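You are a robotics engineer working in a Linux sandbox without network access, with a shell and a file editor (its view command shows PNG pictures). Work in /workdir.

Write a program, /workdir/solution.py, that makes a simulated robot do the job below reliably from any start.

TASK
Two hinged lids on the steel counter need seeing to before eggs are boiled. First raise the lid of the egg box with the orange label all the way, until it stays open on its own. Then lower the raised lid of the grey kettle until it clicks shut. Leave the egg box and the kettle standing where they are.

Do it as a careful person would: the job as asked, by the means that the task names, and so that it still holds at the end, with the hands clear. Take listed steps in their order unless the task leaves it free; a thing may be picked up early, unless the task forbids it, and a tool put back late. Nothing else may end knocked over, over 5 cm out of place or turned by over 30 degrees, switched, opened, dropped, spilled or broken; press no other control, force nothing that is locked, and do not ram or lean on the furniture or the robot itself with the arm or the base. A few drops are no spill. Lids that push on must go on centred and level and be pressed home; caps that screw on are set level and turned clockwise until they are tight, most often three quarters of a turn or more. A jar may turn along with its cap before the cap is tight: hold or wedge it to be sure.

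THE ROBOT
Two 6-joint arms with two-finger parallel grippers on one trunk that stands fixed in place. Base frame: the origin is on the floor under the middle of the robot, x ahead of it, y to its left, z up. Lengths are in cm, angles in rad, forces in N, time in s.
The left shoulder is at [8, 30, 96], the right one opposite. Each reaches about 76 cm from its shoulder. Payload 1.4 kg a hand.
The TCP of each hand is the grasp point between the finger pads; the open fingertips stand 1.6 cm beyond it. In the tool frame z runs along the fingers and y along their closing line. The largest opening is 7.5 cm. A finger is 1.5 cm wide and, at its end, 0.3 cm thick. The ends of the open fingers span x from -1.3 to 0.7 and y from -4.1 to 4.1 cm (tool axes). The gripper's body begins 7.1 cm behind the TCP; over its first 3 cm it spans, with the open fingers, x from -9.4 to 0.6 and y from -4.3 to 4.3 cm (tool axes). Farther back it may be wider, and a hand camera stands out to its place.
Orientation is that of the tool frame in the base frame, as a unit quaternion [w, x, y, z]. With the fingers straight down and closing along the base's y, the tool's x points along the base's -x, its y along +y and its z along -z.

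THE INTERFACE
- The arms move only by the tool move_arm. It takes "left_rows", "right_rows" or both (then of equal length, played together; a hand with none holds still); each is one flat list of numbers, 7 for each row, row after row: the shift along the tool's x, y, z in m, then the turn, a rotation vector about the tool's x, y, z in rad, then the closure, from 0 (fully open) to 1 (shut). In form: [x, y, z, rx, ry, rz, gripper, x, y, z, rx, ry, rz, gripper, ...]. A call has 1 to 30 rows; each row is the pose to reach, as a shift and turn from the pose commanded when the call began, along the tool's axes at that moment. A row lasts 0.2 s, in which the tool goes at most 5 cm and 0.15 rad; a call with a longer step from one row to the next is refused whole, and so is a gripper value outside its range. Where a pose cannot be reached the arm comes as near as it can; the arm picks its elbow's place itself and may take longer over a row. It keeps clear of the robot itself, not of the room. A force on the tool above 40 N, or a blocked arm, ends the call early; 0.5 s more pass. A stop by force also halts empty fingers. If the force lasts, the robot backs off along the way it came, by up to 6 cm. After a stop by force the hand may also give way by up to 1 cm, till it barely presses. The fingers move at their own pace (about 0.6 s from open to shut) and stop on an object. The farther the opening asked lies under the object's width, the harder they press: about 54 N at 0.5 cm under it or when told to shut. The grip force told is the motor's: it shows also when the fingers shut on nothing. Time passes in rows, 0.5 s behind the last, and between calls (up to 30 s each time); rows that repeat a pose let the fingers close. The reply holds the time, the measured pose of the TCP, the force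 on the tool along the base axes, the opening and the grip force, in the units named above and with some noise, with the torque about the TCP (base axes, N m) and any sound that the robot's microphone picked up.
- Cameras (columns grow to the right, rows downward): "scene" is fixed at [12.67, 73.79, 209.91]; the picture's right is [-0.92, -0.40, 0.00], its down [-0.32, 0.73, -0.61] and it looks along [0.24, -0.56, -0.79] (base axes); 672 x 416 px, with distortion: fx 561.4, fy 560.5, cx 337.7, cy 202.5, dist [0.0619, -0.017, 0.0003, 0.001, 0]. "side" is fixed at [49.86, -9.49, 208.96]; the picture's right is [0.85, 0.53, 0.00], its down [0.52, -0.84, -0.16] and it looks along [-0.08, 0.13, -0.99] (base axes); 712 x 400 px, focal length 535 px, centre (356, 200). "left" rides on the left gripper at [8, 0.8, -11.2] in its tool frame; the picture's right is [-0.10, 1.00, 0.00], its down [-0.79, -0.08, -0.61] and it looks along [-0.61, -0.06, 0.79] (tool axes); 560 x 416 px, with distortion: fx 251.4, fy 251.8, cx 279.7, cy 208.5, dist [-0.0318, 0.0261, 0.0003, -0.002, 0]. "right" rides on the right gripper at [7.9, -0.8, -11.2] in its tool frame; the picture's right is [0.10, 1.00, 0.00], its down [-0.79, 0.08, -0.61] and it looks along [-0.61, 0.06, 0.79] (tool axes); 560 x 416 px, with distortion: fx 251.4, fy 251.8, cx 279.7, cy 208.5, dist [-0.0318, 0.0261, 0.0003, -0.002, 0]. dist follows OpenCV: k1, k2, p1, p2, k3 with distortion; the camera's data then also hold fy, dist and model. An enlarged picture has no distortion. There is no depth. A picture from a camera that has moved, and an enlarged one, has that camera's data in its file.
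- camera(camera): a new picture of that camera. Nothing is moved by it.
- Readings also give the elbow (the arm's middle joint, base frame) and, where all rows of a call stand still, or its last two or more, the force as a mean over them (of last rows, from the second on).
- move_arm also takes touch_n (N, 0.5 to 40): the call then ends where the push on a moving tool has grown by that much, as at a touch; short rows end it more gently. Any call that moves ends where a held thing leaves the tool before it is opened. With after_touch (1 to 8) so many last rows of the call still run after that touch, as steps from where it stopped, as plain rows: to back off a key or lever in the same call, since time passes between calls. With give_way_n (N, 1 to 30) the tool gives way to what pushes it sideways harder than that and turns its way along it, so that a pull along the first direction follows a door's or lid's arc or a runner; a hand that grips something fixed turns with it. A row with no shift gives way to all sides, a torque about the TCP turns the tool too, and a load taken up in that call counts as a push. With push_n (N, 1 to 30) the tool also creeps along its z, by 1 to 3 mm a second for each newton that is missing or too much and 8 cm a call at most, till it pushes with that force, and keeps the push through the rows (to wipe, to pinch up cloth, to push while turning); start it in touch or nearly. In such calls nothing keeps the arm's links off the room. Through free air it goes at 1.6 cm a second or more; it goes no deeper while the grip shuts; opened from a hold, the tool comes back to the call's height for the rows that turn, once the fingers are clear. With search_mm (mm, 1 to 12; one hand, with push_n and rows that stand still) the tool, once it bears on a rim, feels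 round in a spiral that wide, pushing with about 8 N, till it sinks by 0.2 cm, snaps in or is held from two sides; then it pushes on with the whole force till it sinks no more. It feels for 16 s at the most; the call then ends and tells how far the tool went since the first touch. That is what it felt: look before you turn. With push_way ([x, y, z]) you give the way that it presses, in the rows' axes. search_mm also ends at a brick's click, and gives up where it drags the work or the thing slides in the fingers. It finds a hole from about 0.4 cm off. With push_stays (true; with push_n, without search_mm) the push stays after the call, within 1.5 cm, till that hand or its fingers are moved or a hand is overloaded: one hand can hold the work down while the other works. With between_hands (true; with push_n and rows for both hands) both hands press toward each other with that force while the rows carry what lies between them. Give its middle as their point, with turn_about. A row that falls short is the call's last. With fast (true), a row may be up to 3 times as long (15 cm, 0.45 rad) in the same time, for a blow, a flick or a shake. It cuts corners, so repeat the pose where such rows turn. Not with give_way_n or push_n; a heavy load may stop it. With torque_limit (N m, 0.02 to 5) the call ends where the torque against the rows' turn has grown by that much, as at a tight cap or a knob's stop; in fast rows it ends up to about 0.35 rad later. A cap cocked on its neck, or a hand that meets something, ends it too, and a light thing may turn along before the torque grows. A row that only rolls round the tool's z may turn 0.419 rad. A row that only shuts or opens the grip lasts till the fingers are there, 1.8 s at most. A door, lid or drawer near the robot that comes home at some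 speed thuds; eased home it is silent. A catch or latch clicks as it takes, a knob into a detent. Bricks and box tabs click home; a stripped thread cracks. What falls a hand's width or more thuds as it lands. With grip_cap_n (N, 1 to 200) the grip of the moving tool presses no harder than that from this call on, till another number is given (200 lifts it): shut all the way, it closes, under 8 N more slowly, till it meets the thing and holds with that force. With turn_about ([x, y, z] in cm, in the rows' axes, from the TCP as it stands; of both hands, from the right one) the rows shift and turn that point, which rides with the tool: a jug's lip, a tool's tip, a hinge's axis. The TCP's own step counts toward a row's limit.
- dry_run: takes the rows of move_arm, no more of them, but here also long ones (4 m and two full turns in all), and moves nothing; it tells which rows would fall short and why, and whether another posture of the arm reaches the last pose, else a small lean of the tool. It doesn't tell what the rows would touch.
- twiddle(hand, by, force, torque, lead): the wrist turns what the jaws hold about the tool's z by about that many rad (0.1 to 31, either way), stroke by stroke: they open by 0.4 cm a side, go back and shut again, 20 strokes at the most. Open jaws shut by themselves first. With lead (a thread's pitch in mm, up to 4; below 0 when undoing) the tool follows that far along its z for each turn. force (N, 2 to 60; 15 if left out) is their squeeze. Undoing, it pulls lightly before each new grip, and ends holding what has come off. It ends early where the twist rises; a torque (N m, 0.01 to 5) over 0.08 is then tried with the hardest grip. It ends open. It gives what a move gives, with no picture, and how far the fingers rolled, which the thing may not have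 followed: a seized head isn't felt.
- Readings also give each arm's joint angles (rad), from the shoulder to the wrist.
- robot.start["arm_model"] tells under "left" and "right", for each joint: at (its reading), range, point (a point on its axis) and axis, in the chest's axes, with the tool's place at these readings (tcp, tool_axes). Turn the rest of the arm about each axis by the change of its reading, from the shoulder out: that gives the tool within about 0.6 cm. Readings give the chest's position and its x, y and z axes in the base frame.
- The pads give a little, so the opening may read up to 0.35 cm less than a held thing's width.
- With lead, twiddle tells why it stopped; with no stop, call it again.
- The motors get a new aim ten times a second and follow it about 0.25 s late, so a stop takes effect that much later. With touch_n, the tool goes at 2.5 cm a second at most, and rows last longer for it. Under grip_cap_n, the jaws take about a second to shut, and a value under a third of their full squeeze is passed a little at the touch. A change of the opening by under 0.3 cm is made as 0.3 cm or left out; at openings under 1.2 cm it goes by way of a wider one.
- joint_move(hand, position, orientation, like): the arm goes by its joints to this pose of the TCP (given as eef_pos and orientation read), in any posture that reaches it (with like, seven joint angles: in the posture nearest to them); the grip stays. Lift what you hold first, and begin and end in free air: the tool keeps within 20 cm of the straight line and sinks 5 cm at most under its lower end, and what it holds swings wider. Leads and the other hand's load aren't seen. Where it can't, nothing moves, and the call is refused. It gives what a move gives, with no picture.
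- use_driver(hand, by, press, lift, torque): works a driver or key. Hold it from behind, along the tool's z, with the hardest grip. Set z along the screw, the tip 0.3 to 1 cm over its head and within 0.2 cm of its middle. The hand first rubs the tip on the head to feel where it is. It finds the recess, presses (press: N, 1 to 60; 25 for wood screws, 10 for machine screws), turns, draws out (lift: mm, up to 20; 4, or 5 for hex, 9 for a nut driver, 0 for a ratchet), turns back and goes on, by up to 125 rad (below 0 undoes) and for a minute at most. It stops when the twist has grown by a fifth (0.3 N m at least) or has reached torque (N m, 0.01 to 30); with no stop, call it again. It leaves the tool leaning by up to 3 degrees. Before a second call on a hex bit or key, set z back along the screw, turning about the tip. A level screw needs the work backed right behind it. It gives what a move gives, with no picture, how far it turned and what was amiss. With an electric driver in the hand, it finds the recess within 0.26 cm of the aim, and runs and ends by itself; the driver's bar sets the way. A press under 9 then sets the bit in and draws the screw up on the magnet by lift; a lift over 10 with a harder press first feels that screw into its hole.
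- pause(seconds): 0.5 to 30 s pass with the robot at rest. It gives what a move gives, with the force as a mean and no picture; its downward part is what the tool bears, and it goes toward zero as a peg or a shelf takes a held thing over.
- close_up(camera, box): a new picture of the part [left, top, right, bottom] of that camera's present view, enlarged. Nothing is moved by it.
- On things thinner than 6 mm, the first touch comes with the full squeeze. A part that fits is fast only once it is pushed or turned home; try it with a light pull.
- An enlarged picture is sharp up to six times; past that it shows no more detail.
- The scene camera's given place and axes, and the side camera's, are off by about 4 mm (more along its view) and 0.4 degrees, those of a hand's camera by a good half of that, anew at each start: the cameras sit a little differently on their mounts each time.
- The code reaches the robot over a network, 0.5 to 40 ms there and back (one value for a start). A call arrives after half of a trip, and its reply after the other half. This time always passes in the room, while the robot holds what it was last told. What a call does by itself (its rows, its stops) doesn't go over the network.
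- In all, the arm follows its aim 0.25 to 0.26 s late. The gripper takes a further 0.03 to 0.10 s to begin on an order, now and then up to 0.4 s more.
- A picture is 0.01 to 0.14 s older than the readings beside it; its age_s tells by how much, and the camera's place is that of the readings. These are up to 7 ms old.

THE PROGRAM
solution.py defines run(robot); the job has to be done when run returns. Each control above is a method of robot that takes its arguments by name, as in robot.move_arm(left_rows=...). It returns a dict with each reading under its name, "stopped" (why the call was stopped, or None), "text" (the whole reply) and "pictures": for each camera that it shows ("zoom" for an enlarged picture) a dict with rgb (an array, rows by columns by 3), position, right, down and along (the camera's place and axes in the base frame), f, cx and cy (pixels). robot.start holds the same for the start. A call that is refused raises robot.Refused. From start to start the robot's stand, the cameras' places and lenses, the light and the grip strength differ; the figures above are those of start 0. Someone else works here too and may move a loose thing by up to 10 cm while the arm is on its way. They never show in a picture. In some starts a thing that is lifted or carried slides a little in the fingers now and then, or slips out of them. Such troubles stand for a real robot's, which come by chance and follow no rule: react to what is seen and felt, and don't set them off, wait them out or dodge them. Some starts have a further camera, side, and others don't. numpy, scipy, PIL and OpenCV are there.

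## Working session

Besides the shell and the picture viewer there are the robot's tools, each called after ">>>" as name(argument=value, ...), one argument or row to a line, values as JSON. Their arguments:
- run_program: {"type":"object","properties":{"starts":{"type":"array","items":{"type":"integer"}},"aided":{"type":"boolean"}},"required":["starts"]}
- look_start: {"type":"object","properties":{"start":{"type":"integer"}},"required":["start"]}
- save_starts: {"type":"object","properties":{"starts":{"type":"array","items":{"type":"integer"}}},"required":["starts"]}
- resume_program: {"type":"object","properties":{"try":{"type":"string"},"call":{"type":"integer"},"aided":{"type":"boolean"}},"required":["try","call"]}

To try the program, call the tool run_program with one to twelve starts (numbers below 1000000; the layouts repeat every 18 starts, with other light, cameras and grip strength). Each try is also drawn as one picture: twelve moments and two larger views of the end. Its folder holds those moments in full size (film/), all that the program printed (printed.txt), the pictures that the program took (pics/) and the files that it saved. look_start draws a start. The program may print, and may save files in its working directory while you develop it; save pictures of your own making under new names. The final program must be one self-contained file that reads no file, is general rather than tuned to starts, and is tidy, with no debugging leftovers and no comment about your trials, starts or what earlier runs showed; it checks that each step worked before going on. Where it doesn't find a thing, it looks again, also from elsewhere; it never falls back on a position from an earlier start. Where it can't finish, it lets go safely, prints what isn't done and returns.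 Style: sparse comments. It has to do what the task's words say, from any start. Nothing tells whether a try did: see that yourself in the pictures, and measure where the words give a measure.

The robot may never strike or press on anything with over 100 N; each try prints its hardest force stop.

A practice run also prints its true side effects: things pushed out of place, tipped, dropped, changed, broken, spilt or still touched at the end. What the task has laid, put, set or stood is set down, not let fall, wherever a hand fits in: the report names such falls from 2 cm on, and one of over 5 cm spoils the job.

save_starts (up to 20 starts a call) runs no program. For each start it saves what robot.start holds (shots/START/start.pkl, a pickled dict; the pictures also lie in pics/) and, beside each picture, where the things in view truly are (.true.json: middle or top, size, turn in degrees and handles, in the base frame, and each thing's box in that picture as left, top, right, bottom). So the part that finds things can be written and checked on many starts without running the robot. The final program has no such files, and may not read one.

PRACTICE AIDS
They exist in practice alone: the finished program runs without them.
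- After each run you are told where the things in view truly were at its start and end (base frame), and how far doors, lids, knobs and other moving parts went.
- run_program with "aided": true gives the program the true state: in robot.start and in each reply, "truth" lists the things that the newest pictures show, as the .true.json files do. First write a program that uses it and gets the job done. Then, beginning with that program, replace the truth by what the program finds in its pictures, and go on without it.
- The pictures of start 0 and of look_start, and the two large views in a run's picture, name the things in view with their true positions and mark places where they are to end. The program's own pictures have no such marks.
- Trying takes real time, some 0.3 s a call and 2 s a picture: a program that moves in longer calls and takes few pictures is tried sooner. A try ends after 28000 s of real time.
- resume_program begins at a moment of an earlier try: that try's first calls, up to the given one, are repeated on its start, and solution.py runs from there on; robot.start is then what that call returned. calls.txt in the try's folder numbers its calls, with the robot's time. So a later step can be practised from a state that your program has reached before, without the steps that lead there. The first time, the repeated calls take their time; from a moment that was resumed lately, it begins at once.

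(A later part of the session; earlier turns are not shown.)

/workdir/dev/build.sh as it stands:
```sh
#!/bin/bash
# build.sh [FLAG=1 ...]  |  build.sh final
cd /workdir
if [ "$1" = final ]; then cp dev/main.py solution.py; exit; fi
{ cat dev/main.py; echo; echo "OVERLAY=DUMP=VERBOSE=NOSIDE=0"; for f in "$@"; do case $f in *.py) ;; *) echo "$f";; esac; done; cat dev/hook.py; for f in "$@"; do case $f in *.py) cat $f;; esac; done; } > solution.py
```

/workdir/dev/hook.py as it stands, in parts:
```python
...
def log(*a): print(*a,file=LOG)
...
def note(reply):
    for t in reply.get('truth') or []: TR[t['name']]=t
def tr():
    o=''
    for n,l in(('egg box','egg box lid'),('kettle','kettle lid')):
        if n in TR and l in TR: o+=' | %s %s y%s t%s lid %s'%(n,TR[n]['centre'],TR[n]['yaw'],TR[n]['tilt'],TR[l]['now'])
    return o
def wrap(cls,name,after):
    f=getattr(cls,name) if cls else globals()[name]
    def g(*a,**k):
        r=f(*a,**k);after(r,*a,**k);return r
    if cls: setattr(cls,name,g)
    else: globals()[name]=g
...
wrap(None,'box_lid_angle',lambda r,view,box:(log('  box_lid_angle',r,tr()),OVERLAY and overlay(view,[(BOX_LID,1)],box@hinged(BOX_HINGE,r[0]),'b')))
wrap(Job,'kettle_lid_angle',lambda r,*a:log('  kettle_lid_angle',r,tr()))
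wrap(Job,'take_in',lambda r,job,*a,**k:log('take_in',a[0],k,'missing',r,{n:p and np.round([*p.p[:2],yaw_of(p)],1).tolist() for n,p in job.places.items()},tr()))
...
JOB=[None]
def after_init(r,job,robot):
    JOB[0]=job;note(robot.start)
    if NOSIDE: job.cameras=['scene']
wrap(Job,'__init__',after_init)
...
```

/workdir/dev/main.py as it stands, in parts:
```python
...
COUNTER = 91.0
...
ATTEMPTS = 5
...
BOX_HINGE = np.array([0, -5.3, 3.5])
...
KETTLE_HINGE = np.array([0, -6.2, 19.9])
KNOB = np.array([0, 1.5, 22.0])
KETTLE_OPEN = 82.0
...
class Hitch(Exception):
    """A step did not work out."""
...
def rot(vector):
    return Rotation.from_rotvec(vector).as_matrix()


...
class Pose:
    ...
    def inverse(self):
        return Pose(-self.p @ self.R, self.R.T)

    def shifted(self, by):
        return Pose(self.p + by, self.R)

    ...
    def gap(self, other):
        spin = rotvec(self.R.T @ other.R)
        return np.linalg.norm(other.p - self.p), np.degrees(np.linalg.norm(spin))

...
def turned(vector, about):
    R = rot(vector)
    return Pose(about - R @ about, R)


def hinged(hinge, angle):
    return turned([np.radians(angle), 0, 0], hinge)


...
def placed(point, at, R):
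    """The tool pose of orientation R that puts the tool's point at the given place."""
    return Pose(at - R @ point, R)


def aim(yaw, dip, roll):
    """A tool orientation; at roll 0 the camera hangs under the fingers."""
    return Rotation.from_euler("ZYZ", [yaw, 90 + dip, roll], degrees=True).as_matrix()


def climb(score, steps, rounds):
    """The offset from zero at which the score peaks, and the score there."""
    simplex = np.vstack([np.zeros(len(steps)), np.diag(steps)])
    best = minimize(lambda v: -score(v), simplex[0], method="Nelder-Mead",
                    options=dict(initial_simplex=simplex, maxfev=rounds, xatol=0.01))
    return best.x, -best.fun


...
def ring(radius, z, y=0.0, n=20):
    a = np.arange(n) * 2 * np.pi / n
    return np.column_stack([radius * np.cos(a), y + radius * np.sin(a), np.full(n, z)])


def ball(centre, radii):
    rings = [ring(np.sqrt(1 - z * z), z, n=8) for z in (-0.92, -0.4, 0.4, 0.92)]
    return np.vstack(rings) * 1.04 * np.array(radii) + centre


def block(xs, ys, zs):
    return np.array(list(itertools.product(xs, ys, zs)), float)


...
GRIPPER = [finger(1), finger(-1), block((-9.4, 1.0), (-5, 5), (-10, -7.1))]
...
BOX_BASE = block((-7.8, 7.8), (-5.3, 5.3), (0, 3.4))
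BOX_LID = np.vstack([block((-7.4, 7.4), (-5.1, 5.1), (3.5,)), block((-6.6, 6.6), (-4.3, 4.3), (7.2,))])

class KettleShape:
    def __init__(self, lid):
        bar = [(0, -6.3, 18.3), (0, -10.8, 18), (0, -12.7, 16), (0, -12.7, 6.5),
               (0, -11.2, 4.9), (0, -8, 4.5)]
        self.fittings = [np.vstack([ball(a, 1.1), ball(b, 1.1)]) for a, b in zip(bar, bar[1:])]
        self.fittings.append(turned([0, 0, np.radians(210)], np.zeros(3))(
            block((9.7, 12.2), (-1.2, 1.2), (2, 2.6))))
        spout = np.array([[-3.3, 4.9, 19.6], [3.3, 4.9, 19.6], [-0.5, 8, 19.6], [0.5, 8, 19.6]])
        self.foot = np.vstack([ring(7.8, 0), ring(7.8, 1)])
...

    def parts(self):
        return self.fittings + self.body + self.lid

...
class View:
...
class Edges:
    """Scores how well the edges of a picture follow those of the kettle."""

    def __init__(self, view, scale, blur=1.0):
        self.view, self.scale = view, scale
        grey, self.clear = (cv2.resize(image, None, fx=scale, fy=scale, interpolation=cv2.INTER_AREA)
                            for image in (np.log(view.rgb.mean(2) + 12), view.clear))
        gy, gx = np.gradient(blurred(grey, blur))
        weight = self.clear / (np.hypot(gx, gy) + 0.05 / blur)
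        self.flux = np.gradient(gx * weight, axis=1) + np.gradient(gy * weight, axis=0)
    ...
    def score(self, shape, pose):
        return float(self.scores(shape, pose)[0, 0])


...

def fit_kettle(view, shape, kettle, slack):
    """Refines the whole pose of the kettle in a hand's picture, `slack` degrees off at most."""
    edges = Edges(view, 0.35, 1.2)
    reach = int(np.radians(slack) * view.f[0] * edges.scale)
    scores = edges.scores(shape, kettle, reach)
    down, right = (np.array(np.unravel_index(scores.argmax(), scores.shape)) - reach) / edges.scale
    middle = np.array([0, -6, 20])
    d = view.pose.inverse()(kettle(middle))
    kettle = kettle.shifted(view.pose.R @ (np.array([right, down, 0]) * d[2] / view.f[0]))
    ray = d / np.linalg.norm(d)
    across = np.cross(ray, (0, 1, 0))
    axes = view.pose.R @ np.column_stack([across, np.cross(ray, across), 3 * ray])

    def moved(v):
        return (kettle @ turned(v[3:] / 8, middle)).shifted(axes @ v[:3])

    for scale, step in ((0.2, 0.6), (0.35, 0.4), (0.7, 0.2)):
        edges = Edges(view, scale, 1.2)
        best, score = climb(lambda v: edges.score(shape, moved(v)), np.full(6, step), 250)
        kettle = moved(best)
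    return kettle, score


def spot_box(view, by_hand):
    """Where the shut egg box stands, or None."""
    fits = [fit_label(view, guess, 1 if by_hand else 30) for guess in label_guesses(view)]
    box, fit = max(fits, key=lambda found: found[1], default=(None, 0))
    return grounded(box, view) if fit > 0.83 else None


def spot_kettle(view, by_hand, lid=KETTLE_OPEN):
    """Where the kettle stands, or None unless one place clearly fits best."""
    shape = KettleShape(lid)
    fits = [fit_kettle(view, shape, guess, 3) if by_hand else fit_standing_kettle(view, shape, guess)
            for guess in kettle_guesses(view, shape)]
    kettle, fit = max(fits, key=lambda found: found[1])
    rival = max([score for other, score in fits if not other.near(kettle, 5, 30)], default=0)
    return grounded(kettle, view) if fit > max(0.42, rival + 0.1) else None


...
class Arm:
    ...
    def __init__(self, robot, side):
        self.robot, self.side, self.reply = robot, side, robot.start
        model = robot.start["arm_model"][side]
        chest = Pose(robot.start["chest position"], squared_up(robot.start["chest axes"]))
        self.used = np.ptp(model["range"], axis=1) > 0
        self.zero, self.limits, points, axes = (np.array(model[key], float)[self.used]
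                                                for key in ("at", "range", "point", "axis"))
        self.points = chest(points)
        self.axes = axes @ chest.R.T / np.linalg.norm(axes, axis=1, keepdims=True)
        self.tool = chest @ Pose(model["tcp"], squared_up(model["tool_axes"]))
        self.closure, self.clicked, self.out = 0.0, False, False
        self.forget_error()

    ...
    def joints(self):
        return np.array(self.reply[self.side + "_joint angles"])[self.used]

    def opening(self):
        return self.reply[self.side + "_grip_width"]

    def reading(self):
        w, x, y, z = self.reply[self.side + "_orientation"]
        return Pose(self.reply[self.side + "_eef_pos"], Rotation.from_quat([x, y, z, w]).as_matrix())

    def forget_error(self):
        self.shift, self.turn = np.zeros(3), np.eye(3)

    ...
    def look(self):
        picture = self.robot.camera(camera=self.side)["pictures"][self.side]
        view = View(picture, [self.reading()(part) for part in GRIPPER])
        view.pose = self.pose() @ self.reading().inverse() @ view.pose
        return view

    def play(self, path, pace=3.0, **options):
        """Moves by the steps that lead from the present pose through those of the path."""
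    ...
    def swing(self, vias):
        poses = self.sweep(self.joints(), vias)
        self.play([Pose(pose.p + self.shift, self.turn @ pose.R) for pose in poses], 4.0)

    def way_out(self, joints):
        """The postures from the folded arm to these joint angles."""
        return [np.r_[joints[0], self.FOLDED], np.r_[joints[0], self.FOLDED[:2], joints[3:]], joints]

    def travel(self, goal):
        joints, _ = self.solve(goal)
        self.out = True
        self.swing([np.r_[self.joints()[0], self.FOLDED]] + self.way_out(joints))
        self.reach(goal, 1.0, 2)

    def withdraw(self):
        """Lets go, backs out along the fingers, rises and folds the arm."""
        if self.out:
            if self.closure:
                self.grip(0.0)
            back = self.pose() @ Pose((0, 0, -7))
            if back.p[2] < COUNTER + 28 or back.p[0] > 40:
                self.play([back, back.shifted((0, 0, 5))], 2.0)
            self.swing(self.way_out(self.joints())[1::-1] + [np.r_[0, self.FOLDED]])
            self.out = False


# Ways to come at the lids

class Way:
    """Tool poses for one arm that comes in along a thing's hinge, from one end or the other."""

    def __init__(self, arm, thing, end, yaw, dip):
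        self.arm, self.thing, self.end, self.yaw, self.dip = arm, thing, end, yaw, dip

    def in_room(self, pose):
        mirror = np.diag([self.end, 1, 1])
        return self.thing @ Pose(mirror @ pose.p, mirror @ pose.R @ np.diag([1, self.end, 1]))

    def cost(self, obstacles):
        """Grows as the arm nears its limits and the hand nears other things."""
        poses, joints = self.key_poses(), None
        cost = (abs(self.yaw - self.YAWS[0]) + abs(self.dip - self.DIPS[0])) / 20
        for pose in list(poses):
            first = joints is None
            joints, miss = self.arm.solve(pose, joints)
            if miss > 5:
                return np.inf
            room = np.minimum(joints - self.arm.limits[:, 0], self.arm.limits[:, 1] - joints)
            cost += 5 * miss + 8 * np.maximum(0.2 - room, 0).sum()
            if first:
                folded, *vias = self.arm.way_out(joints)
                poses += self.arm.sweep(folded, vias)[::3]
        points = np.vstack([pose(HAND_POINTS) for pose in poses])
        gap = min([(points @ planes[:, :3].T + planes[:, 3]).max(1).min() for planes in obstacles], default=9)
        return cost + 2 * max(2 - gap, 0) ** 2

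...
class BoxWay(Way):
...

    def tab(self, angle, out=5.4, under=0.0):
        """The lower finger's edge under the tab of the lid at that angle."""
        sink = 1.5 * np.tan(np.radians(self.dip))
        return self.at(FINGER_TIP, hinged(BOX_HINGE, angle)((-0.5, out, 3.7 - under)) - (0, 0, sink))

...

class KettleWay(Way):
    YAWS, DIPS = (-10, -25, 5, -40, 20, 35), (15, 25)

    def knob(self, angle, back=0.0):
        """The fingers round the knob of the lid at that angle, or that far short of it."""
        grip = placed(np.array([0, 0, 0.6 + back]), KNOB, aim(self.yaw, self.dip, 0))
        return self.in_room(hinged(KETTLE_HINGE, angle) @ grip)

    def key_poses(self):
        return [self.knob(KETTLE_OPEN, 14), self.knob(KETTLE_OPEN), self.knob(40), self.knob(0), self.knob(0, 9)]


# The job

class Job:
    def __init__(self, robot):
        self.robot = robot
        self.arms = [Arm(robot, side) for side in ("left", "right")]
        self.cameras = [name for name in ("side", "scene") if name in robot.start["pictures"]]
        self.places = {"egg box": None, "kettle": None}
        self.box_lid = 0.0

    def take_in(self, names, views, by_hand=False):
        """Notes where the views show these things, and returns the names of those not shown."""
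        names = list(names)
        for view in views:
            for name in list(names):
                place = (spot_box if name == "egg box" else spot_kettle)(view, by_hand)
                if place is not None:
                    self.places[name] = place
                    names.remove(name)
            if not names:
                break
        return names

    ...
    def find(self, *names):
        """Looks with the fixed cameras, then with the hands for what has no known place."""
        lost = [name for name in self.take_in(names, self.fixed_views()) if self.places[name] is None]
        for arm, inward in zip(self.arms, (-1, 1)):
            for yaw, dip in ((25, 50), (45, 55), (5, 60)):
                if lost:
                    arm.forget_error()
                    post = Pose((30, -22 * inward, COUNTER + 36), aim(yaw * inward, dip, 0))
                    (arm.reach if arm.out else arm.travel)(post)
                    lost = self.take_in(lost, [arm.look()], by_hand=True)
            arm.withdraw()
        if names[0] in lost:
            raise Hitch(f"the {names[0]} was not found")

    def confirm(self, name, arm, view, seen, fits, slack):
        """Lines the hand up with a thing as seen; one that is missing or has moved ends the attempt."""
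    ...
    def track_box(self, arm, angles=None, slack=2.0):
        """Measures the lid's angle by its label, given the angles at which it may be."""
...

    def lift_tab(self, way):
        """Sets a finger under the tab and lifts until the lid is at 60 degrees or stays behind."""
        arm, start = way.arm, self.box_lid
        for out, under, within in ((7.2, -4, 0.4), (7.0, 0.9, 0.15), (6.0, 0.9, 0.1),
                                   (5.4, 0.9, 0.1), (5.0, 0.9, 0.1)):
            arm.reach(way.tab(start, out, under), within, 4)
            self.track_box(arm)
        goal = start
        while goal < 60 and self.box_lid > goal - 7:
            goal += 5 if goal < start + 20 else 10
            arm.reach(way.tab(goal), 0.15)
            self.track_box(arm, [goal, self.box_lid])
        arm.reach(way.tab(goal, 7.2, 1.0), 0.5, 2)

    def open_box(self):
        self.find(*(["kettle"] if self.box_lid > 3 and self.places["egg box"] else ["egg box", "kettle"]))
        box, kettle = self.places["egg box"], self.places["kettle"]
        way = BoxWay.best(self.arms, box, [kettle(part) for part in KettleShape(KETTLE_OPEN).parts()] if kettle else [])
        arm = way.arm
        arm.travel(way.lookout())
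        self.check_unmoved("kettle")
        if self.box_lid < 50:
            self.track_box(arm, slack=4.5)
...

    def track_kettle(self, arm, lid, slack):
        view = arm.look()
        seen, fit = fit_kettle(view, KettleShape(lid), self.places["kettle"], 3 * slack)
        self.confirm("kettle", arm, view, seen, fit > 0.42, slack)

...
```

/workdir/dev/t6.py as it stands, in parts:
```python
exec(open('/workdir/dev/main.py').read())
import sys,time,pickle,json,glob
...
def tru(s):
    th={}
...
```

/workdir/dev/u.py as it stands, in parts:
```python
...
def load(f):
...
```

View /workdir/dev/m0.png

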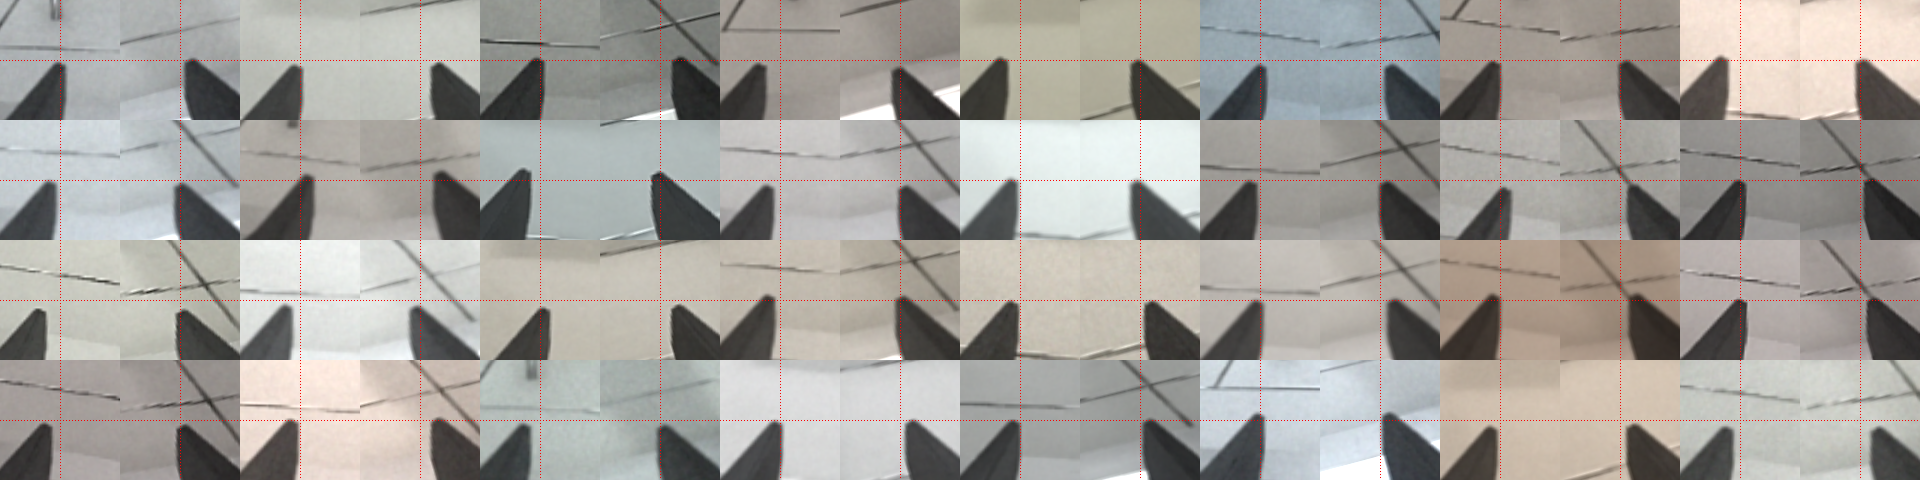

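```bash
cd /workdir; cat > dev/t13.py <<'EOF'
exec(open('/workdir/dev/t6.py').read().split("if __name__")[0])
import os
class Tips:
    def __init__(s,a):
        x0,yi,yo,yb,xl,xb=a
        s.part=np.array([[x0,yi,1.6],[x0,yo,1.6],[xl,yi,1.6],[x0,yi,-0.4],[x0,yb,-0.4],[xb,yi,-0.4]])
    def layers(s,eye): return [(s.part*(1,k,1),1.0) for k in(1,-1)]
D=[]
for s in sorted(map(int,os.listdir('/workdir/shots'))):
    class R:pass
    r=R();r.start=pickle.load(open(f'/workdir/shots/{s}/start.pkl','rb'))
    for side in('right','left'):
        v=View(r.start['pictures'][side]);D.append((s,side,Arm(r,side).reading(),Edges(v,1,2.5),Edges(v,1,1.0)))
a=np.array([0.55,3.75,4.0,4.4,-0.7,-1.6])
def fit(a,T,E1,E2):
    S=Tips(a);v,_=climb(lambda v:E1.score(S,T@Pose(v)),(0.15,)*3,60);w,q=climb(lambda w:E2.score(S,T@Pose(v+w)),(0.08,)*3,80);return v+w,q
for it in range(3):
    F=[fit(a,*d[2:]) for d in D];V=np.array([f[0] for f in F]);Q=np.array([f[1] for f in F]);m=np.median(V,0)
    print(a,'mean',m,'sd',V.std(0),'q',Q.mean(),Q.min(),flush=True)
    if it==2:break
    da,_=climb(lambda da:np.mean([d[4].score(Tips(a+da),d[2]@Pose(v-m)) for d,v in list(zip(D,V))[::2]]),np.full(6,0.1),200);a=a+da
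for d,f in list(zip(D,F))[:40]:print(d[0],d[1],f[0],'%.2f'%f[1],end=' | ' if d[1]=='right' else '\n')
EOF
time python3 dev/t13.py
```

```text
[ 0.55  3.75  4.    4.4  -0.7  -1.6 ] mean [ 0.02  0.02 -0.24] sd [0.19 0.15 0.26] q 0.572920956893971 0.5490561723709106
[ 0.42  3.79  4.1   4.48 -0.64 -1.63] mean [-0.    0.03 -0.01] sd [0.19 0.15 0.26] q 0.5732922075610412 0.5488788485527039
[ 0.41  3.79  4.12  4.47 -0.6  -1.59] mean [0.01 0.02 0.02] sd [0.19 0.15 0.26] q 0.5725700627816351 0.5487641096115112
0 right [-0.06  0.15  0.21] 0.57 | 0 left [-0.07 -0.16  0.16] 0.59
1 right [ 0.06  0.15 -0.17] 0.56 | 1 left [-0.02  0.08 -0.1 ] 0.56
2 right [ 0.21  0.18 -0.04] 0.57 | 2 left [-0.34 -0.23  0.57] 0.60
3 right [-0.04 -0.31  0.04] 0.56 | 3 left [ 0.25  0.2  -0.26] 0.58
4 right [ 0.05 -0.29  0.18] 0.56 | 4 left [-0.35 -0.02  0.6 ] 0.56
5 right [-0.23  0.16  0.38] 0.55 | 5 left [ 0.14  0.01 -0.16] 0.59
6 right [-0.1   0.    0.32] 0.55 | 6 left [ 0.07 -0.09 -0.08] 0.58
7 right [ 0.19 -0.25 -0.02] 0.56 | 7 left [-0.32 -0.06  0.54] 0.56
8 right [-0.14 -0.13  0.34] 0.57 | 8 left [0.04 0.07 0.02] 0.59
9 right [0.17 0.37 0.25] 0.57 | 9 left [ 0.08  0.07 -0.02] 0.59
10 right [ 0.24 -0.25  0.32] 0.56 | 10 left [-0.19 -0.11  0.2 ] 0.56
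11 right [-0.09 -0.11  0.1 ] 0.56 | 11 left [-0.13  0.09  0.02] 0.58
12 right [-0.21 -0.14  0.57] 0.57 | 12 left [ 0.19  0.09 -0.23] 0.57
13 right [-0.   -0.05  0.1 ] 0.57 | 13 left [ 0.37 -0.06 -0.44] 0.58
14 right [-0.32  0.25  0.43] 0.57 | 14 left [ 0.27  0.08 -0.09] 0.58
15 right [-0.06  0.14  0.39] 0.57 | 15 left [-0.16 -0.09 -0.04] 0.58
16 right [-0.07 -0.25 -0.11] 0.57 | 16 left [-0.1  -0.1   0.24] 0.60
17 right [-0.25 -0.22  0.37] 0.57 | 17 left [-0.03  0.12 -0.16] 0.57
100 right [-0.19  0.27  0.17] 0.57 | 100 left [-0.04  0.14 -0.2 ] 0.56
101 right [ 0.1  -0.12  0.29] 0.55 | 101 left [ 0.27 -0.24  0.28] 0.57
real	0m19.761s
user	0m18.430s
sys	0m1.003s
```

```bash
cd /workdir; python3 - <<'EOF'
s=open('dev/main.py').read()
def rep(a,b):
    global s
    assert s.count(a)==1,(s.count(a),a)
    s=s.replace(a,b)
def between(a,b,new):
    global s
    i=s.index(a);j=s.index(b,i) if b else len(s);s=s[:i]+new+s[j:]
rep("KNOB = np.array([0, 1.5, 22.0])","KNOB = np.array([0, 1.3, 22.15])")
between("class KettleShape:","    def parts(self):",'''class Fingertips:
    @staticmethod
    def layers(eye):
        tip = np.array([[0.41, 3.79, 1.6], [0.41, 4.12, 1.6], [-0.6, 3.79, 1.6],
                        [0.41, 3.79, -0.4], [0.41, 4.47, -0.4], [-1.6, 3.79, -0.4]])
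        return [(tip, 1.0), (tip * (1, -1, 1), 1.0)]


class KettleShape:
    def __init__(self, lid):
        handle = [(0, -6.9, 17.9), (0, -10.25, 18.1), (0, -12.05, 16.5), (0, -12.65, 6.7),
                  (0, -11.4, 4.8), (0, -8.3, 3.8)]
        switch = block((9.7, 12.2), (-1.2, 1.2), (2, 2.6)) @ rot([0, 0, np.radians(210)]).T
        self.fittings = [np.vstack([ball(a, 1.13), ball(b, 1.13)]) for a, b in zip(handle, handle[1:])]
        self.fittings.append(switch)
        spout = np.array([[-3.3, 4.9, 19.6], [3.3, 4.9, 19.6], [-0.5, 7.8, 19.6], [0.5, 7.8, 19.6]])
        self.foot = np.vstack([ring(7.8, 0), ring(7.8, 1)])
        self.body = [np.vstack([ring(7.8, 1), ring(7.0, 10), ring(5.93, 19.6)]),
                     np.vstack([spout, [0, 6.05, 15.2]])]
        self.mouth = [ring(5.63, 19.6), spout - (0, 0.5, 0)]
        plug = np.minimum(ring(5.5, 19.33), (99, 3.75, 99))
        dome = np.minimum(np.vstack([ring(5.82, 19.9), ring(5.82, 20.2), ring(3.55, 20.7)]), (99, 4.25, 99))
        stem = np.vstack([ring(0.5, z, KNOB[1], 6) for z in (20.5, KNOB[2])])
        self.lid = [np.maximum(hinged(KETTLE_HINGE, lid)(part), (-99, -99, 19.95))
                    for part in (np.vstack([plug, dome]), stem, ball(KNOB, (1.24, 1.24, 0.6)))]

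''')
rep('"""Scores how well the edges of a picture follow those of the kettle."""','"""Scores how well the edges of a picture follow those of a dark shape."""')
between("def fit_kettle(view","def spot_box(",'''def fit_kettle(view, shape, kettle, slack):
    """Refines the whole pose of the kettle in a hand's picture, some `slack` degrees off at most."""
    edges = Edges(view, 0.35, 1.2)
    reach = int(np.radians(slack) * view.f[0] * edges.scale)
    scores = edges.scores(shape, kettle, reach)
    down, right = (np.array(np.unravel_index(scores.argmax(), scores.shape)) - reach) / edges.scale
    middle = np.array([0, -6, 20])
    d = view.pose.inverse()(kettle(middle))
    kettle = first = kettle.shifted(view.pose.R @ (np.array([right, down, 0]) * d[2] / view.f[0]))
    ray = d / np.linalg.norm(d)
    across = np.cross(ray, (0, 1, 0))
    axes = view.pose.R @ np.column_stack([across, np.cross(ray, across), 3 * ray])

    def moved(v):
        return (kettle @ turned(v[3:] / 8, middle)).shifted(axes @ v[:3])

    def merit(v):
        pose = moved(v)
        return edges.score(shape, pose) - 0.03 * (first.gap(pose)[1] / slack) ** 2

    for scale, step in ((0.2, 0.6), (0.35, 0.4), (0.7, 0.2), (0.7, -0.2)):
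        edges = Edges(view, scale, 1.2)
        best, score = climb(merit, np.full(6, step), 250)
        kettle = moved(best)
    return kettle, score


def mount_error(view, tool):
    """How far the open fingertips show from where the camera's data put them, in tool axes."""
    error = np.zeros(3)
    for blur, step in ((2.5, 0.15), (1.0, 0.08)):
        edges = Edges(view, 1, blur)
        more, score = climb(lambda v: edges.score(Fingertips, tool @ Pose(error + v)), [step] * 3, 80)
        error += more
    return error if score > 0.5 and np.linalg.norm(error) < 1.2 else np.zeros(3)


''')
rep("def spot_kettle(view, by_hand, lid=KETTLE_OPEN):","def spot_kettle(view, by_hand, lid):")
rep("fit_kettle(view, shape, guess, 3)","fit_kettle(view, shape, guess, 10)")
rep('''        self.closure, self.clicked, self.out = 0.0, False, False
''','''        self.mount = mount_error(View(robot.start["pictures"][side]), self.reading())
        self.closure, self.clicked, self.out = 0.0, False, False
''')
rep('''        view = View(picture, [self.reading()(part) for part in GRIPPER])
        view.pose = self.pose() @ self.reading().inverse() @ view.pose
''','''        tool = self.reading() @ Pose(self.mount)
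        view = View(picture, [tool(part) for part in GRIPPER])
        view.pose = self.pose() @ tool.inverse() @ view.pose
''')
between("    def withdraw(self):","# Ways to come",'''    def back_off(self):
        """Lets go and backs out along the fingers, rising clear of low things."""
        if self.closure:
            self.grip(0.0)
        back = self.pose() @ Pose((0, 0, -7))
        self.play([back, back.shifted((0, 0, np.clip(COUNTER + 18 - back.p[2], 0, 9)))], 1.5)

    def fold(self):
        if self.out:
            self.swing(self.way_out(self.joints())[1::-1] + [np.r_[0, self.FOLDED]])
            self.out = False


''')
rep("            cost += 5 * miss + 8 * np.maximum(0.2 - room, 0).sum()\n","            cost += 5 * miss + 8 * np.maximum(self.MARGINS - room, 0).sum()\n")
rep('''from one end or the other."""

''','''from one end or the other."""

    MARGINS = np.array([0.2, 0.2, 0.2, 0.2, 0.2, 0.2])

''')
rep("            room = np.minimum(joints - self.arm.limits[:, 0], self.arm.limits[:, 1] - joints)\n            cost += 5 * miss + 8 * np.maximum(self.MARGINS - room, 0).sum()\n",
"""            room = np.minimum(joints - self.arm.limits[:, 0], self.arm.limits[:, 1] - joints)
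            stretch = max(0.9 - joints[2], 0)
            cost += 5 * miss + 8 * np.maximum(0.2 - room, 0).sum() + 6 * stretch
""")
rep("    MARGINS = np.array([0.2, 0.2, 0.2, 0.2, 0.2, 0.2])\n\n","")
rep("def tab(self, angle, out=5.4, under=0.0):","def tab(self, angle, out=5.25, under=0.0):")
between("class KettleWay(Way):","# The job",'''class KettleWay(Way):
    YAWS, DIPS = (-10, -25, 5, -40, 20), (12, 5, 22)

    def knob(self, angle, back=0.0):
        """The fingers round the knob of the lid at that angle, or that far short of it."""
        grip = placed(np.array([0, 0, 0.6 + back]), KNOB, aim(self.yaw, self.dip, 0))
        return self.in_room(hinged(KETTLE_HINGE, angle) @ grip)

    def lookout(self, angle, back):
        """Short of the knob and high enough for the camera to see the kettle's mouth."""
        return self.knob(angle, back).shifted((0, 0, max(self.yaw + 10, 0) * back / 50))

    def key_poses(self):
        return [self.lookout(KETTLE_OPEN, 13), self.knob(KETTLE_OPEN), self.knob(40), self.knob(0),
                self.lookout(0, 9)]


''')
rep("        self.box_lid = 0.0\n\n","        self.box_lid, self.kettle_lid = 0.0, KETTLE_OPEN\n\n")
rep('''                place = (spot_box if name == "egg box" else spot_kettle)(view, by_hand)
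''','''                place = (spot_box(view, by_hand) if name == "egg box"
                         else spot_kettle(view, by_hand, self.kettle_lid))
''')
rep("            arm.withdraw()\n        if names[0]","            arm.fold()\n        if names[0]")
between("    def lift_tab(self, way):","    def open_box(self):",'''    def lift_tab(self, way):
        """Sets a finger under the tab and lifts until the lid is at 60 degrees or stays behind."""
        arm, goal = way.arm, self.box_lid
        for out, under, within, pace in ((7.2, -4, 0.4, 1.5), (6.8, 0.8, 0.2, 0.8), (5.8, 0.8, 0.15, 0.25)):
            arm.reach(way.tab(goal, out, under), within, 3, pace)
            self.track_box(arm)
        for out, under in ((5.5, 0.8), (5.35, 0.7), (5.3, 0.35), (5.25, 0)):
            arm.play([way.tab(goal, out, under)], 0.15)
        for step in (2, 3, 4, 4, 4, 4):
            if goal < 58 and self.box_lid > goal - 7:
                for _ in range(4):
                    goal += step
                    arm.play([way.tab(goal)], 0.2)
                self.track_box(arm, [goal, self.box_lid])
        arm.play([way.tab(goal, 7.0, 1.0)], 0.5)

''')
between("    def track_kettle(self, arm, lid, slack):",None,'''    def track_kettle(self, arm, slack):
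        """Lines the hand up with the kettle and measures the angle of its lid."""
        view = arm.look()
        seen, fit = max((fit_kettle(view, KettleShape(lid), self.places["kettle"], 3 * slack)
                         for lid in (0, KETTLE_OPEN)), key=lambda found: found[1])
        self.confirm("kettle", arm, view, seen, fit > 0.5, slack)
        edges = Edges(view, 0.7, 1.2)
        self.kettle_lid = max(range(0, 90, 2), key=lambda lid: edges.score(KettleShape(lid), seen))

    def shut_kettle(self):
        self.find("kettle")
        box = self.places["egg box"]
        obstacles = [box(BOX_BASE), (box @ hinged(BOX_HINGE, self.box_lid))(BOX_LID)] if box else []
        way = KettleWay.best(self.arms, self.places["kettle"], obstacles)
        arm = way.arm
        arm.forget_error()
        arm.travel(way.lookout(self.kettle_lid, 13))
        self.track_kettle(arm, 4.5)
        if self.kettle_lid <= 2:
            return
        for back in (8, 4):
            arm.reach(way.lookout(self.kettle_lid, back), 0.3, 3, 1.0)
            self.track_kettle(arm, 2.5)
        arm.reach(way.knob(self.kettle_lid), 0.2, 3, 0.5)
        arm.clicked = False
        arm.grip(1.0, grip_cap_n=8)
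        if arm.opening() > 1.2:
            for angle in [*np.linspace(self.kettle_lid, 6, 8)[1:], 2, -1, -3]:
                if not arm.clicked:
                    arm.play([way.knob(angle)], 0.4)
        else:
            angle = self.kettle_lid
        if arm.clicked:
            self.kettle_lid = 0
        arm.grip(0.0)
        arm.play([way.knob(max(angle, 0), 4).shifted((0, 0, 0.3)), way.lookout(max(angle, 0), 9)], 1.0)
        self.track_kettle(arm, 3.5)
        if self.kettle_lid > (6 if arm.clicked else 2):
            raise Hitch("the lid of the kettle is not shut")

    def clear_hands(self, back_off):
        for arm in self.arms:
            for _ in range(3):
                try:
                    if arm.out and back_off:
                        arm.back_off()
                    arm.fold()
                    break
                except (Hitch, self.robot.Refused) as hitch:
                    print(f"While clearing the hands: {hitch}")
                    back_off = True

    def attempt(self, step):
        """Runs a step until it works out; returns None then, or else what went wrong."""
        for _ in range(ATTEMPTS):
            try:
                step()
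                self.clear_hands(back_off=False)
                return None
            except (Hitch, self.robot.Refused) as hitch:
                trouble = str(hitch)
                print(f"Starting the step over: {trouble}")
                self.clear_hands(back_off=True)
        return trouble


def run(robot):
    job = Job(robot)
    trouble = job.attempt(job.open_box)
    if trouble:
        print(f"Not done: the egg box is not open and the kettle is not shut ({trouble}).")
        return
    trouble = job.attempt(job.shut_kettle)
    print(f"Not done: the kettle is not shut ({trouble})." if trouble
          else "Done: the egg box is open and the kettle is shut.")
''')
open('dev/main.py','w').write(s)
s=open('dev/hook.py').read()
s=s.replace("wrap(Job,'kettle_lid_angle',lambda r,*a:log('  kettle_lid_angle',r,tr()))","wrap(Job,'track_kettle',lambda r,job,*a:log('  kettle_lid',job.kettle_lid))")
s=s.replace("    JOB[0]=job;note(robot.start)\n","    JOB[0]=job;note(robot.start);log('mount',[a.mount for a in job.arms],job.cameras)\n")
open('dev/hook.py','w').write(s)
EOF
python3 dev/t8.py | grep -A6 Kettle | grep -v path; dev/build.sh VERBOSE=1
```

```text
KettleWay [55. 22. 91.] left 1 -10 12 0.34 0.7s
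     [ 41.9   12.14 121.32] [ 0.88 -0.03  1.62  0.37  2.6  -1.12] 0.00
     [ 54.42  14.51 118.76] [ 0.6   0.24  1.46  0.15  2.34 -1.27] 0.01
     [ 54.42  20.1  117.61] [ 0.37  0.07  1.54  0.25  1.93 -0.61] 0.01
     [ 54.42  23.4  113.27] [ 0.12 -0.03  1.84 -0.02  1.52 -0.01] 0.00
     [ 45.75  24.93 115.15] [ 0.1  -0.37  2.03  0.12  1.5  -0.02] 0.04
--
KettleWay [60. 12. 91.] left 1 -10 5 0.74 0.7s
     [ 46.66   3.77 121.13] [ 0.91  0.25  1.34  0.3   2.52 -1.18] 0.00
     [ 59.41   4.58 118.75] [ 0.69  0.6   0.95  0.26  2.31 -1.28] 0.02
     [ 59.41  10.14 117.55] [ 0.52  0.35  1.28  0.14  2.01 -0.61] 0.00
     [ 59.41  13.4  113.2 ] [ 0.35  0.21  1.69 -0.24  1.75  0.02] 0.00
     [ 50.58  14.96 113.99] [ 0.4  -0.13  2.01 -0.22  1.8   0.02] 0.05
--
KettleWay [55. 12. 91.] left 1 -10 12 0.54 0.7s
     [ 41.9    2.14 121.32] [ 1.04  0.33  1.16  0.62  2.74 -0.97] 0.03
     [ 54.42   4.51 118.76] [ 0.78  0.53  1.04  0.34  2.51 -1.19] 0.02
     [ 54.42  10.1  117.61] [ 0.6   0.27  1.3   0.33  2.15 -0.53] 0.01
     [ 54.42  13.4  113.27] [ 0.4   0.06  1.74 -0.02  1.79  0.05] 0.00
     [ 45.75  14.93 115.15] [ 0.47 -0.26  1.95  0.09  1.86  0.06] 0.04
```

>>> run_program(
  starts=[1,14,9],
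  aided=true,
)

```text
start 1: the program ran to its end; ended at 114 s after 70 calls; force stops 0; side effects: none; picture: runs/016_start1/film.png
truly, at the start (base frame, cm): egg box lid middle [58.0, -17.0, 96.9], turned to -0.0 degrees (shut 0.0, open 150.0); kettle lid middle [60.1, 6.7, 116.6], turned to 81.8 degrees (shut 0.0, open 82.0); egg box middle [58.0, -17.0, 92.7], turned -180.0 degrees; kettle switch middle [50.3, 6.5, 93.2], turned to 0.0 degrees (shut 0.0, open 14.0); kettle middle [60.0, 8.9, 100.8], turned -90.0 degrees; mixer bowl middle [64.0, 50.2, 101.2], turned -90.0 degrees; stand mixer beater middle [64.0, 52.0, 102.7], turned to 0.0 degrees (shut 0.0, open 180.0); top sink unit drawer middle [62.5, -2.0, 78.7], slid to 0.0 (shut 0.0, open 47.5); sponge middle [75.0, -35.0, 92.6]
truly, at the end (base frame, cm): egg box lid middle [58.0, -28.2, 95.1], turned to 150.0 degrees (shut 0.0, open 150.0); kettle lid middle [60.1, 11.7, 110.9], turned to -0.0 degrees (shut 0.0, open 82.0); egg middle [52.9, -19.5, 94.1], turned 120.0 degrees; egg middle [52.9, -14.5, 94.1], turned 61.0 degrees; egg middle [58.0, -19.5, 94.1], turned 1.0 degrees; kettle switch middle [50.4, 6.5, 93.2], turned to 0.0 degrees (shut 0.0, open 14.0); egg box middle [58.0, -17.0, 92.7], turned -180.0 degrees; egg middle [58.0, -14.5, 94.1], turned -60.0 degrees; egg middle [63.1, -19.5, 94.1], turned -119.0 degrees; kettle middle [60.1, 8.9, 100.8], turned -90.0 degrees; egg middle [63.0, -14.5, 94.1], turned -179.0 degrees; mixer bowl middle [64.0, 50.2, 101.2], turned -90.0 degrees; stand mixer beater middle [64.0, 52.0, 102.7], turned to 0.0 degrees (shut 0.0, open 180.0)
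truly, parts that move: egg box lid turns from 0 (shut) to 150 (open) degrees: -0 at the start, -0 to 150 on the way, 150 at the end; kettle lid turns from 0 (shut) to 82 (open) degrees: 81.8 at the start, -0 to 81.8 on the way, -0 at the end; kettle switch turns from 0 (shut) to 14 (open) degrees: 0 at the start, 0 to 0 on the way, 0 at the end; stand mixer beater turns from 0 (shut) to 180 (open) degrees: 0 at the start, 0 to 0 on the way, 0 at the end; top sink unit drawer slides from 0 (shut) to 475 (open) mm: 0 at the start, 0 to 0 on the way, 0 at the end; second sink unit drawer slides from 0 (shut) to 475 (open) mm: 0 at the start, 0 to 0 on the way, 0 at the end; stand mixer speed dial turns from 0 (shut) to 120 (open) degrees: 0 at the start, 0 to 0 on the way, 0 at the end
Starting the step over: the kettle is not where it was
Done: the egg box is open and the kettle is shut.

start 14: the program ran to its end; ended at 118 s after 75 calls; force stops 0; side effects: none; picture: runs/016_start14/film.png
truly, at the start (base frame, cm): egg box lid middle [53.0, -17.0, 96.9], turned to -0.0 degrees (shut 0.0, open 150.0); kettle lid middle [55.1, 6.7, 116.6], turned to 81.8 degrees (shut 0.0, open 82.0); kettle switch middle [45.3, 6.5, 93.2], turned to 0.0 degrees (shut 0.0, open 14.0); kettle middle [55.0, 8.9, 100.8], turned -90.0 degrees; mixer bowl middle [59.0, 50.2, 101.2], turned -90.0 degrees; stand mixer beater middle [59.0, 52.0, 102.7], turned to 0.0 degrees (shut 0.0, open 180.0); egg box middle [53.0, -17.0, 92.7], turned -180.0 degrees
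truly, at the end (base frame, cm): egg box lid middle [53.0, -28.1, 95.1], turned to 150.0 degrees (shut 0.0, open 150.0); kettle lid middle [54.8, 11.8, 110.9], turned to -0.0 degrees (shut 0.0, open 82.0); egg middle [47.9, -19.5, 94.1], turned 120.0 degrees; egg middle [47.9, -14.5, 94.1], turned 60.0 degrees; egg middle [53.0, -19.5, 94.1], turned 1.0 degrees; egg box middle [53.0, -17.0, 92.7], turned 180.0 degrees; kettle switch middle [45.2, 6.3, 93.2], turned to 0.0 degrees (shut 0.0, open 14.0); egg middle [53.0, -14.5, 94.1], turned -60.0 degrees; egg middle [58.1, -19.5, 94.1], turned -120.0 degrees; kettle middle [54.8, 9.0, 100.8], turned -89.0 degrees; egg middle [58.1, -14.5, 94.1], turned -179.0 degrees; mixer bowl middle [59.0, 50.2, 101.2], turned -90.0 degrees; stand mixer beater middle [59.0, 52.0, 102.7], turned to 0.0 degrees (shut 0.0, open 180.0)
truly, parts that move: egg box lid turns from 0 (shut) to 150 (open) degrees: -0 at the start, -0 to 150 on the way, 150 at the end; kettle lid turns from 0 (shut) to 82 (open) degrees: 81.8 at the start, -0 to 81.8 on the way, -0 at the end; kettle switch turns from 0 (shut) to 14 (open) degrees: 0 at the start, 0 to 0 on the way, 0 at the end; stand mixer beater turns from 0 (shut) to 180 (open) degrees: 0 at the start, 0 to 0 on the way, 0 at the end; top sink unit drawer slides from 0 (shut) to 475 (open) mm: 0 at the start, 0 to 0 on the way, 0 at the end; second sink unit drawer slides from 0 (shut) to 475 (open) mm: 0 at the start, 0 to 0 on the way, 0 at the end; stand mixer speed dial turns from 0 (shut) to 120 (open) degrees: 0 at the start, 0 to 0 on the way, 0 at the end
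Done: the egg box is open and the kettle is shut.

start 9: the program ran to its end; ended at 119 s after 77 calls; force stops 0; side effects: none; picture: runs/016_start9/film.png
truly, at the start (base frame, cm): egg box lid middle [53.0, -7.0, 96.9], turned to -0.0 degrees (shut 0.0, open 150.0); kettle lid middle [55.1, 16.7, 116.6], turned to 81.8 degrees (shut 0.0, open 82.0); kettle switch middle [45.3, 16.5, 93.2], turned to 0.0 degrees (shut 0.0, open 14.0); kettle middle [55.0, 18.9, 100.8], turned -90.0 degrees; mixer bowl middle [59.0, 60.2, 101.2], turned -90.0 degrees; top sink unit drawer middle [57.5, 8.0, 78.7], slid to 0.0 (shut 0.0, open 47.5); stand mixer beater middle [59.0, 62.0, 102.7], turned to 0.0 degrees (shut 0.0, open 180.0); egg box middle [53.0, -7.0, 92.7], turned -180.0 degrees
truly, at the end (base frame, cm): egg box lid middle [53.0, -18.2, 95.1], turned to 150.0 degrees (shut 0.0, open 150.0); kettle lid middle [55.0, 21.7, 110.9], turned to -0.0 degrees (shut 0.0, open 82.0); kettle switch middle [45.3, 16.4, 93.2], turned to 0.0 degrees (shut 0.0, open 14.0); egg middle [47.9, -9.5, 94.1], turned 120.0 degrees; kettle middle [55.0, 18.9, 100.8], turned -89.0 degrees; egg middle [47.9, -4.5, 94.1], turned 61.0 degrees; egg middle [53.0, -9.5, 94.1], turned 1.0 degrees; egg box middle [53.0, -7.0, 92.7], turned -180.0 degrees; egg middle [53.0, -4.6, 94.1], turned -60.0 degrees; egg middle [58.1, -9.5, 94.1], turned -120.0 degrees; egg middle [58.1, -4.6, 94.1], turned -179.0 degrees
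truly, parts that move: egg box lid turns from 0 (shut) to 150 (open) degrees: -0 at the start, -0 to 150 on the way, 150 at the end; kettle lid turns from 0 (shut) to 82 (open) degrees: 81.8 at the start, -0 to 81.8 on the way, -0 at the end; kettle switch turns from 0 (shut) to 14 (open) degrees: 0 at the start, 0 to 0 on the way, 0 at the end; top sink unit drawer slides from 0 (shut) to 475 (open) mm: 0 at the start, 0 to 0 on the way, 0 at the end; stand mixer beater turns from 0 (shut) to 180 (open) degrees: 0 at the start, 0 to 0 on the way, 0 at the end; second sink unit drawer slides from 0 (shut) to 475 (open) mm: 0 at the start, 0 to 0 on the way, 0 at the end; stand mixer speed dial turns from 0 (shut) to 120 (open) degrees: 0 at the start, 0 to 0 on the way, 0 at the end; stand mixer head turns from 0 (shut) to 50 (open) degrees: -0 at the start, -0 to -0 on the way, -0 at the end
Done: the egg box is open and the kettle is shut.
```

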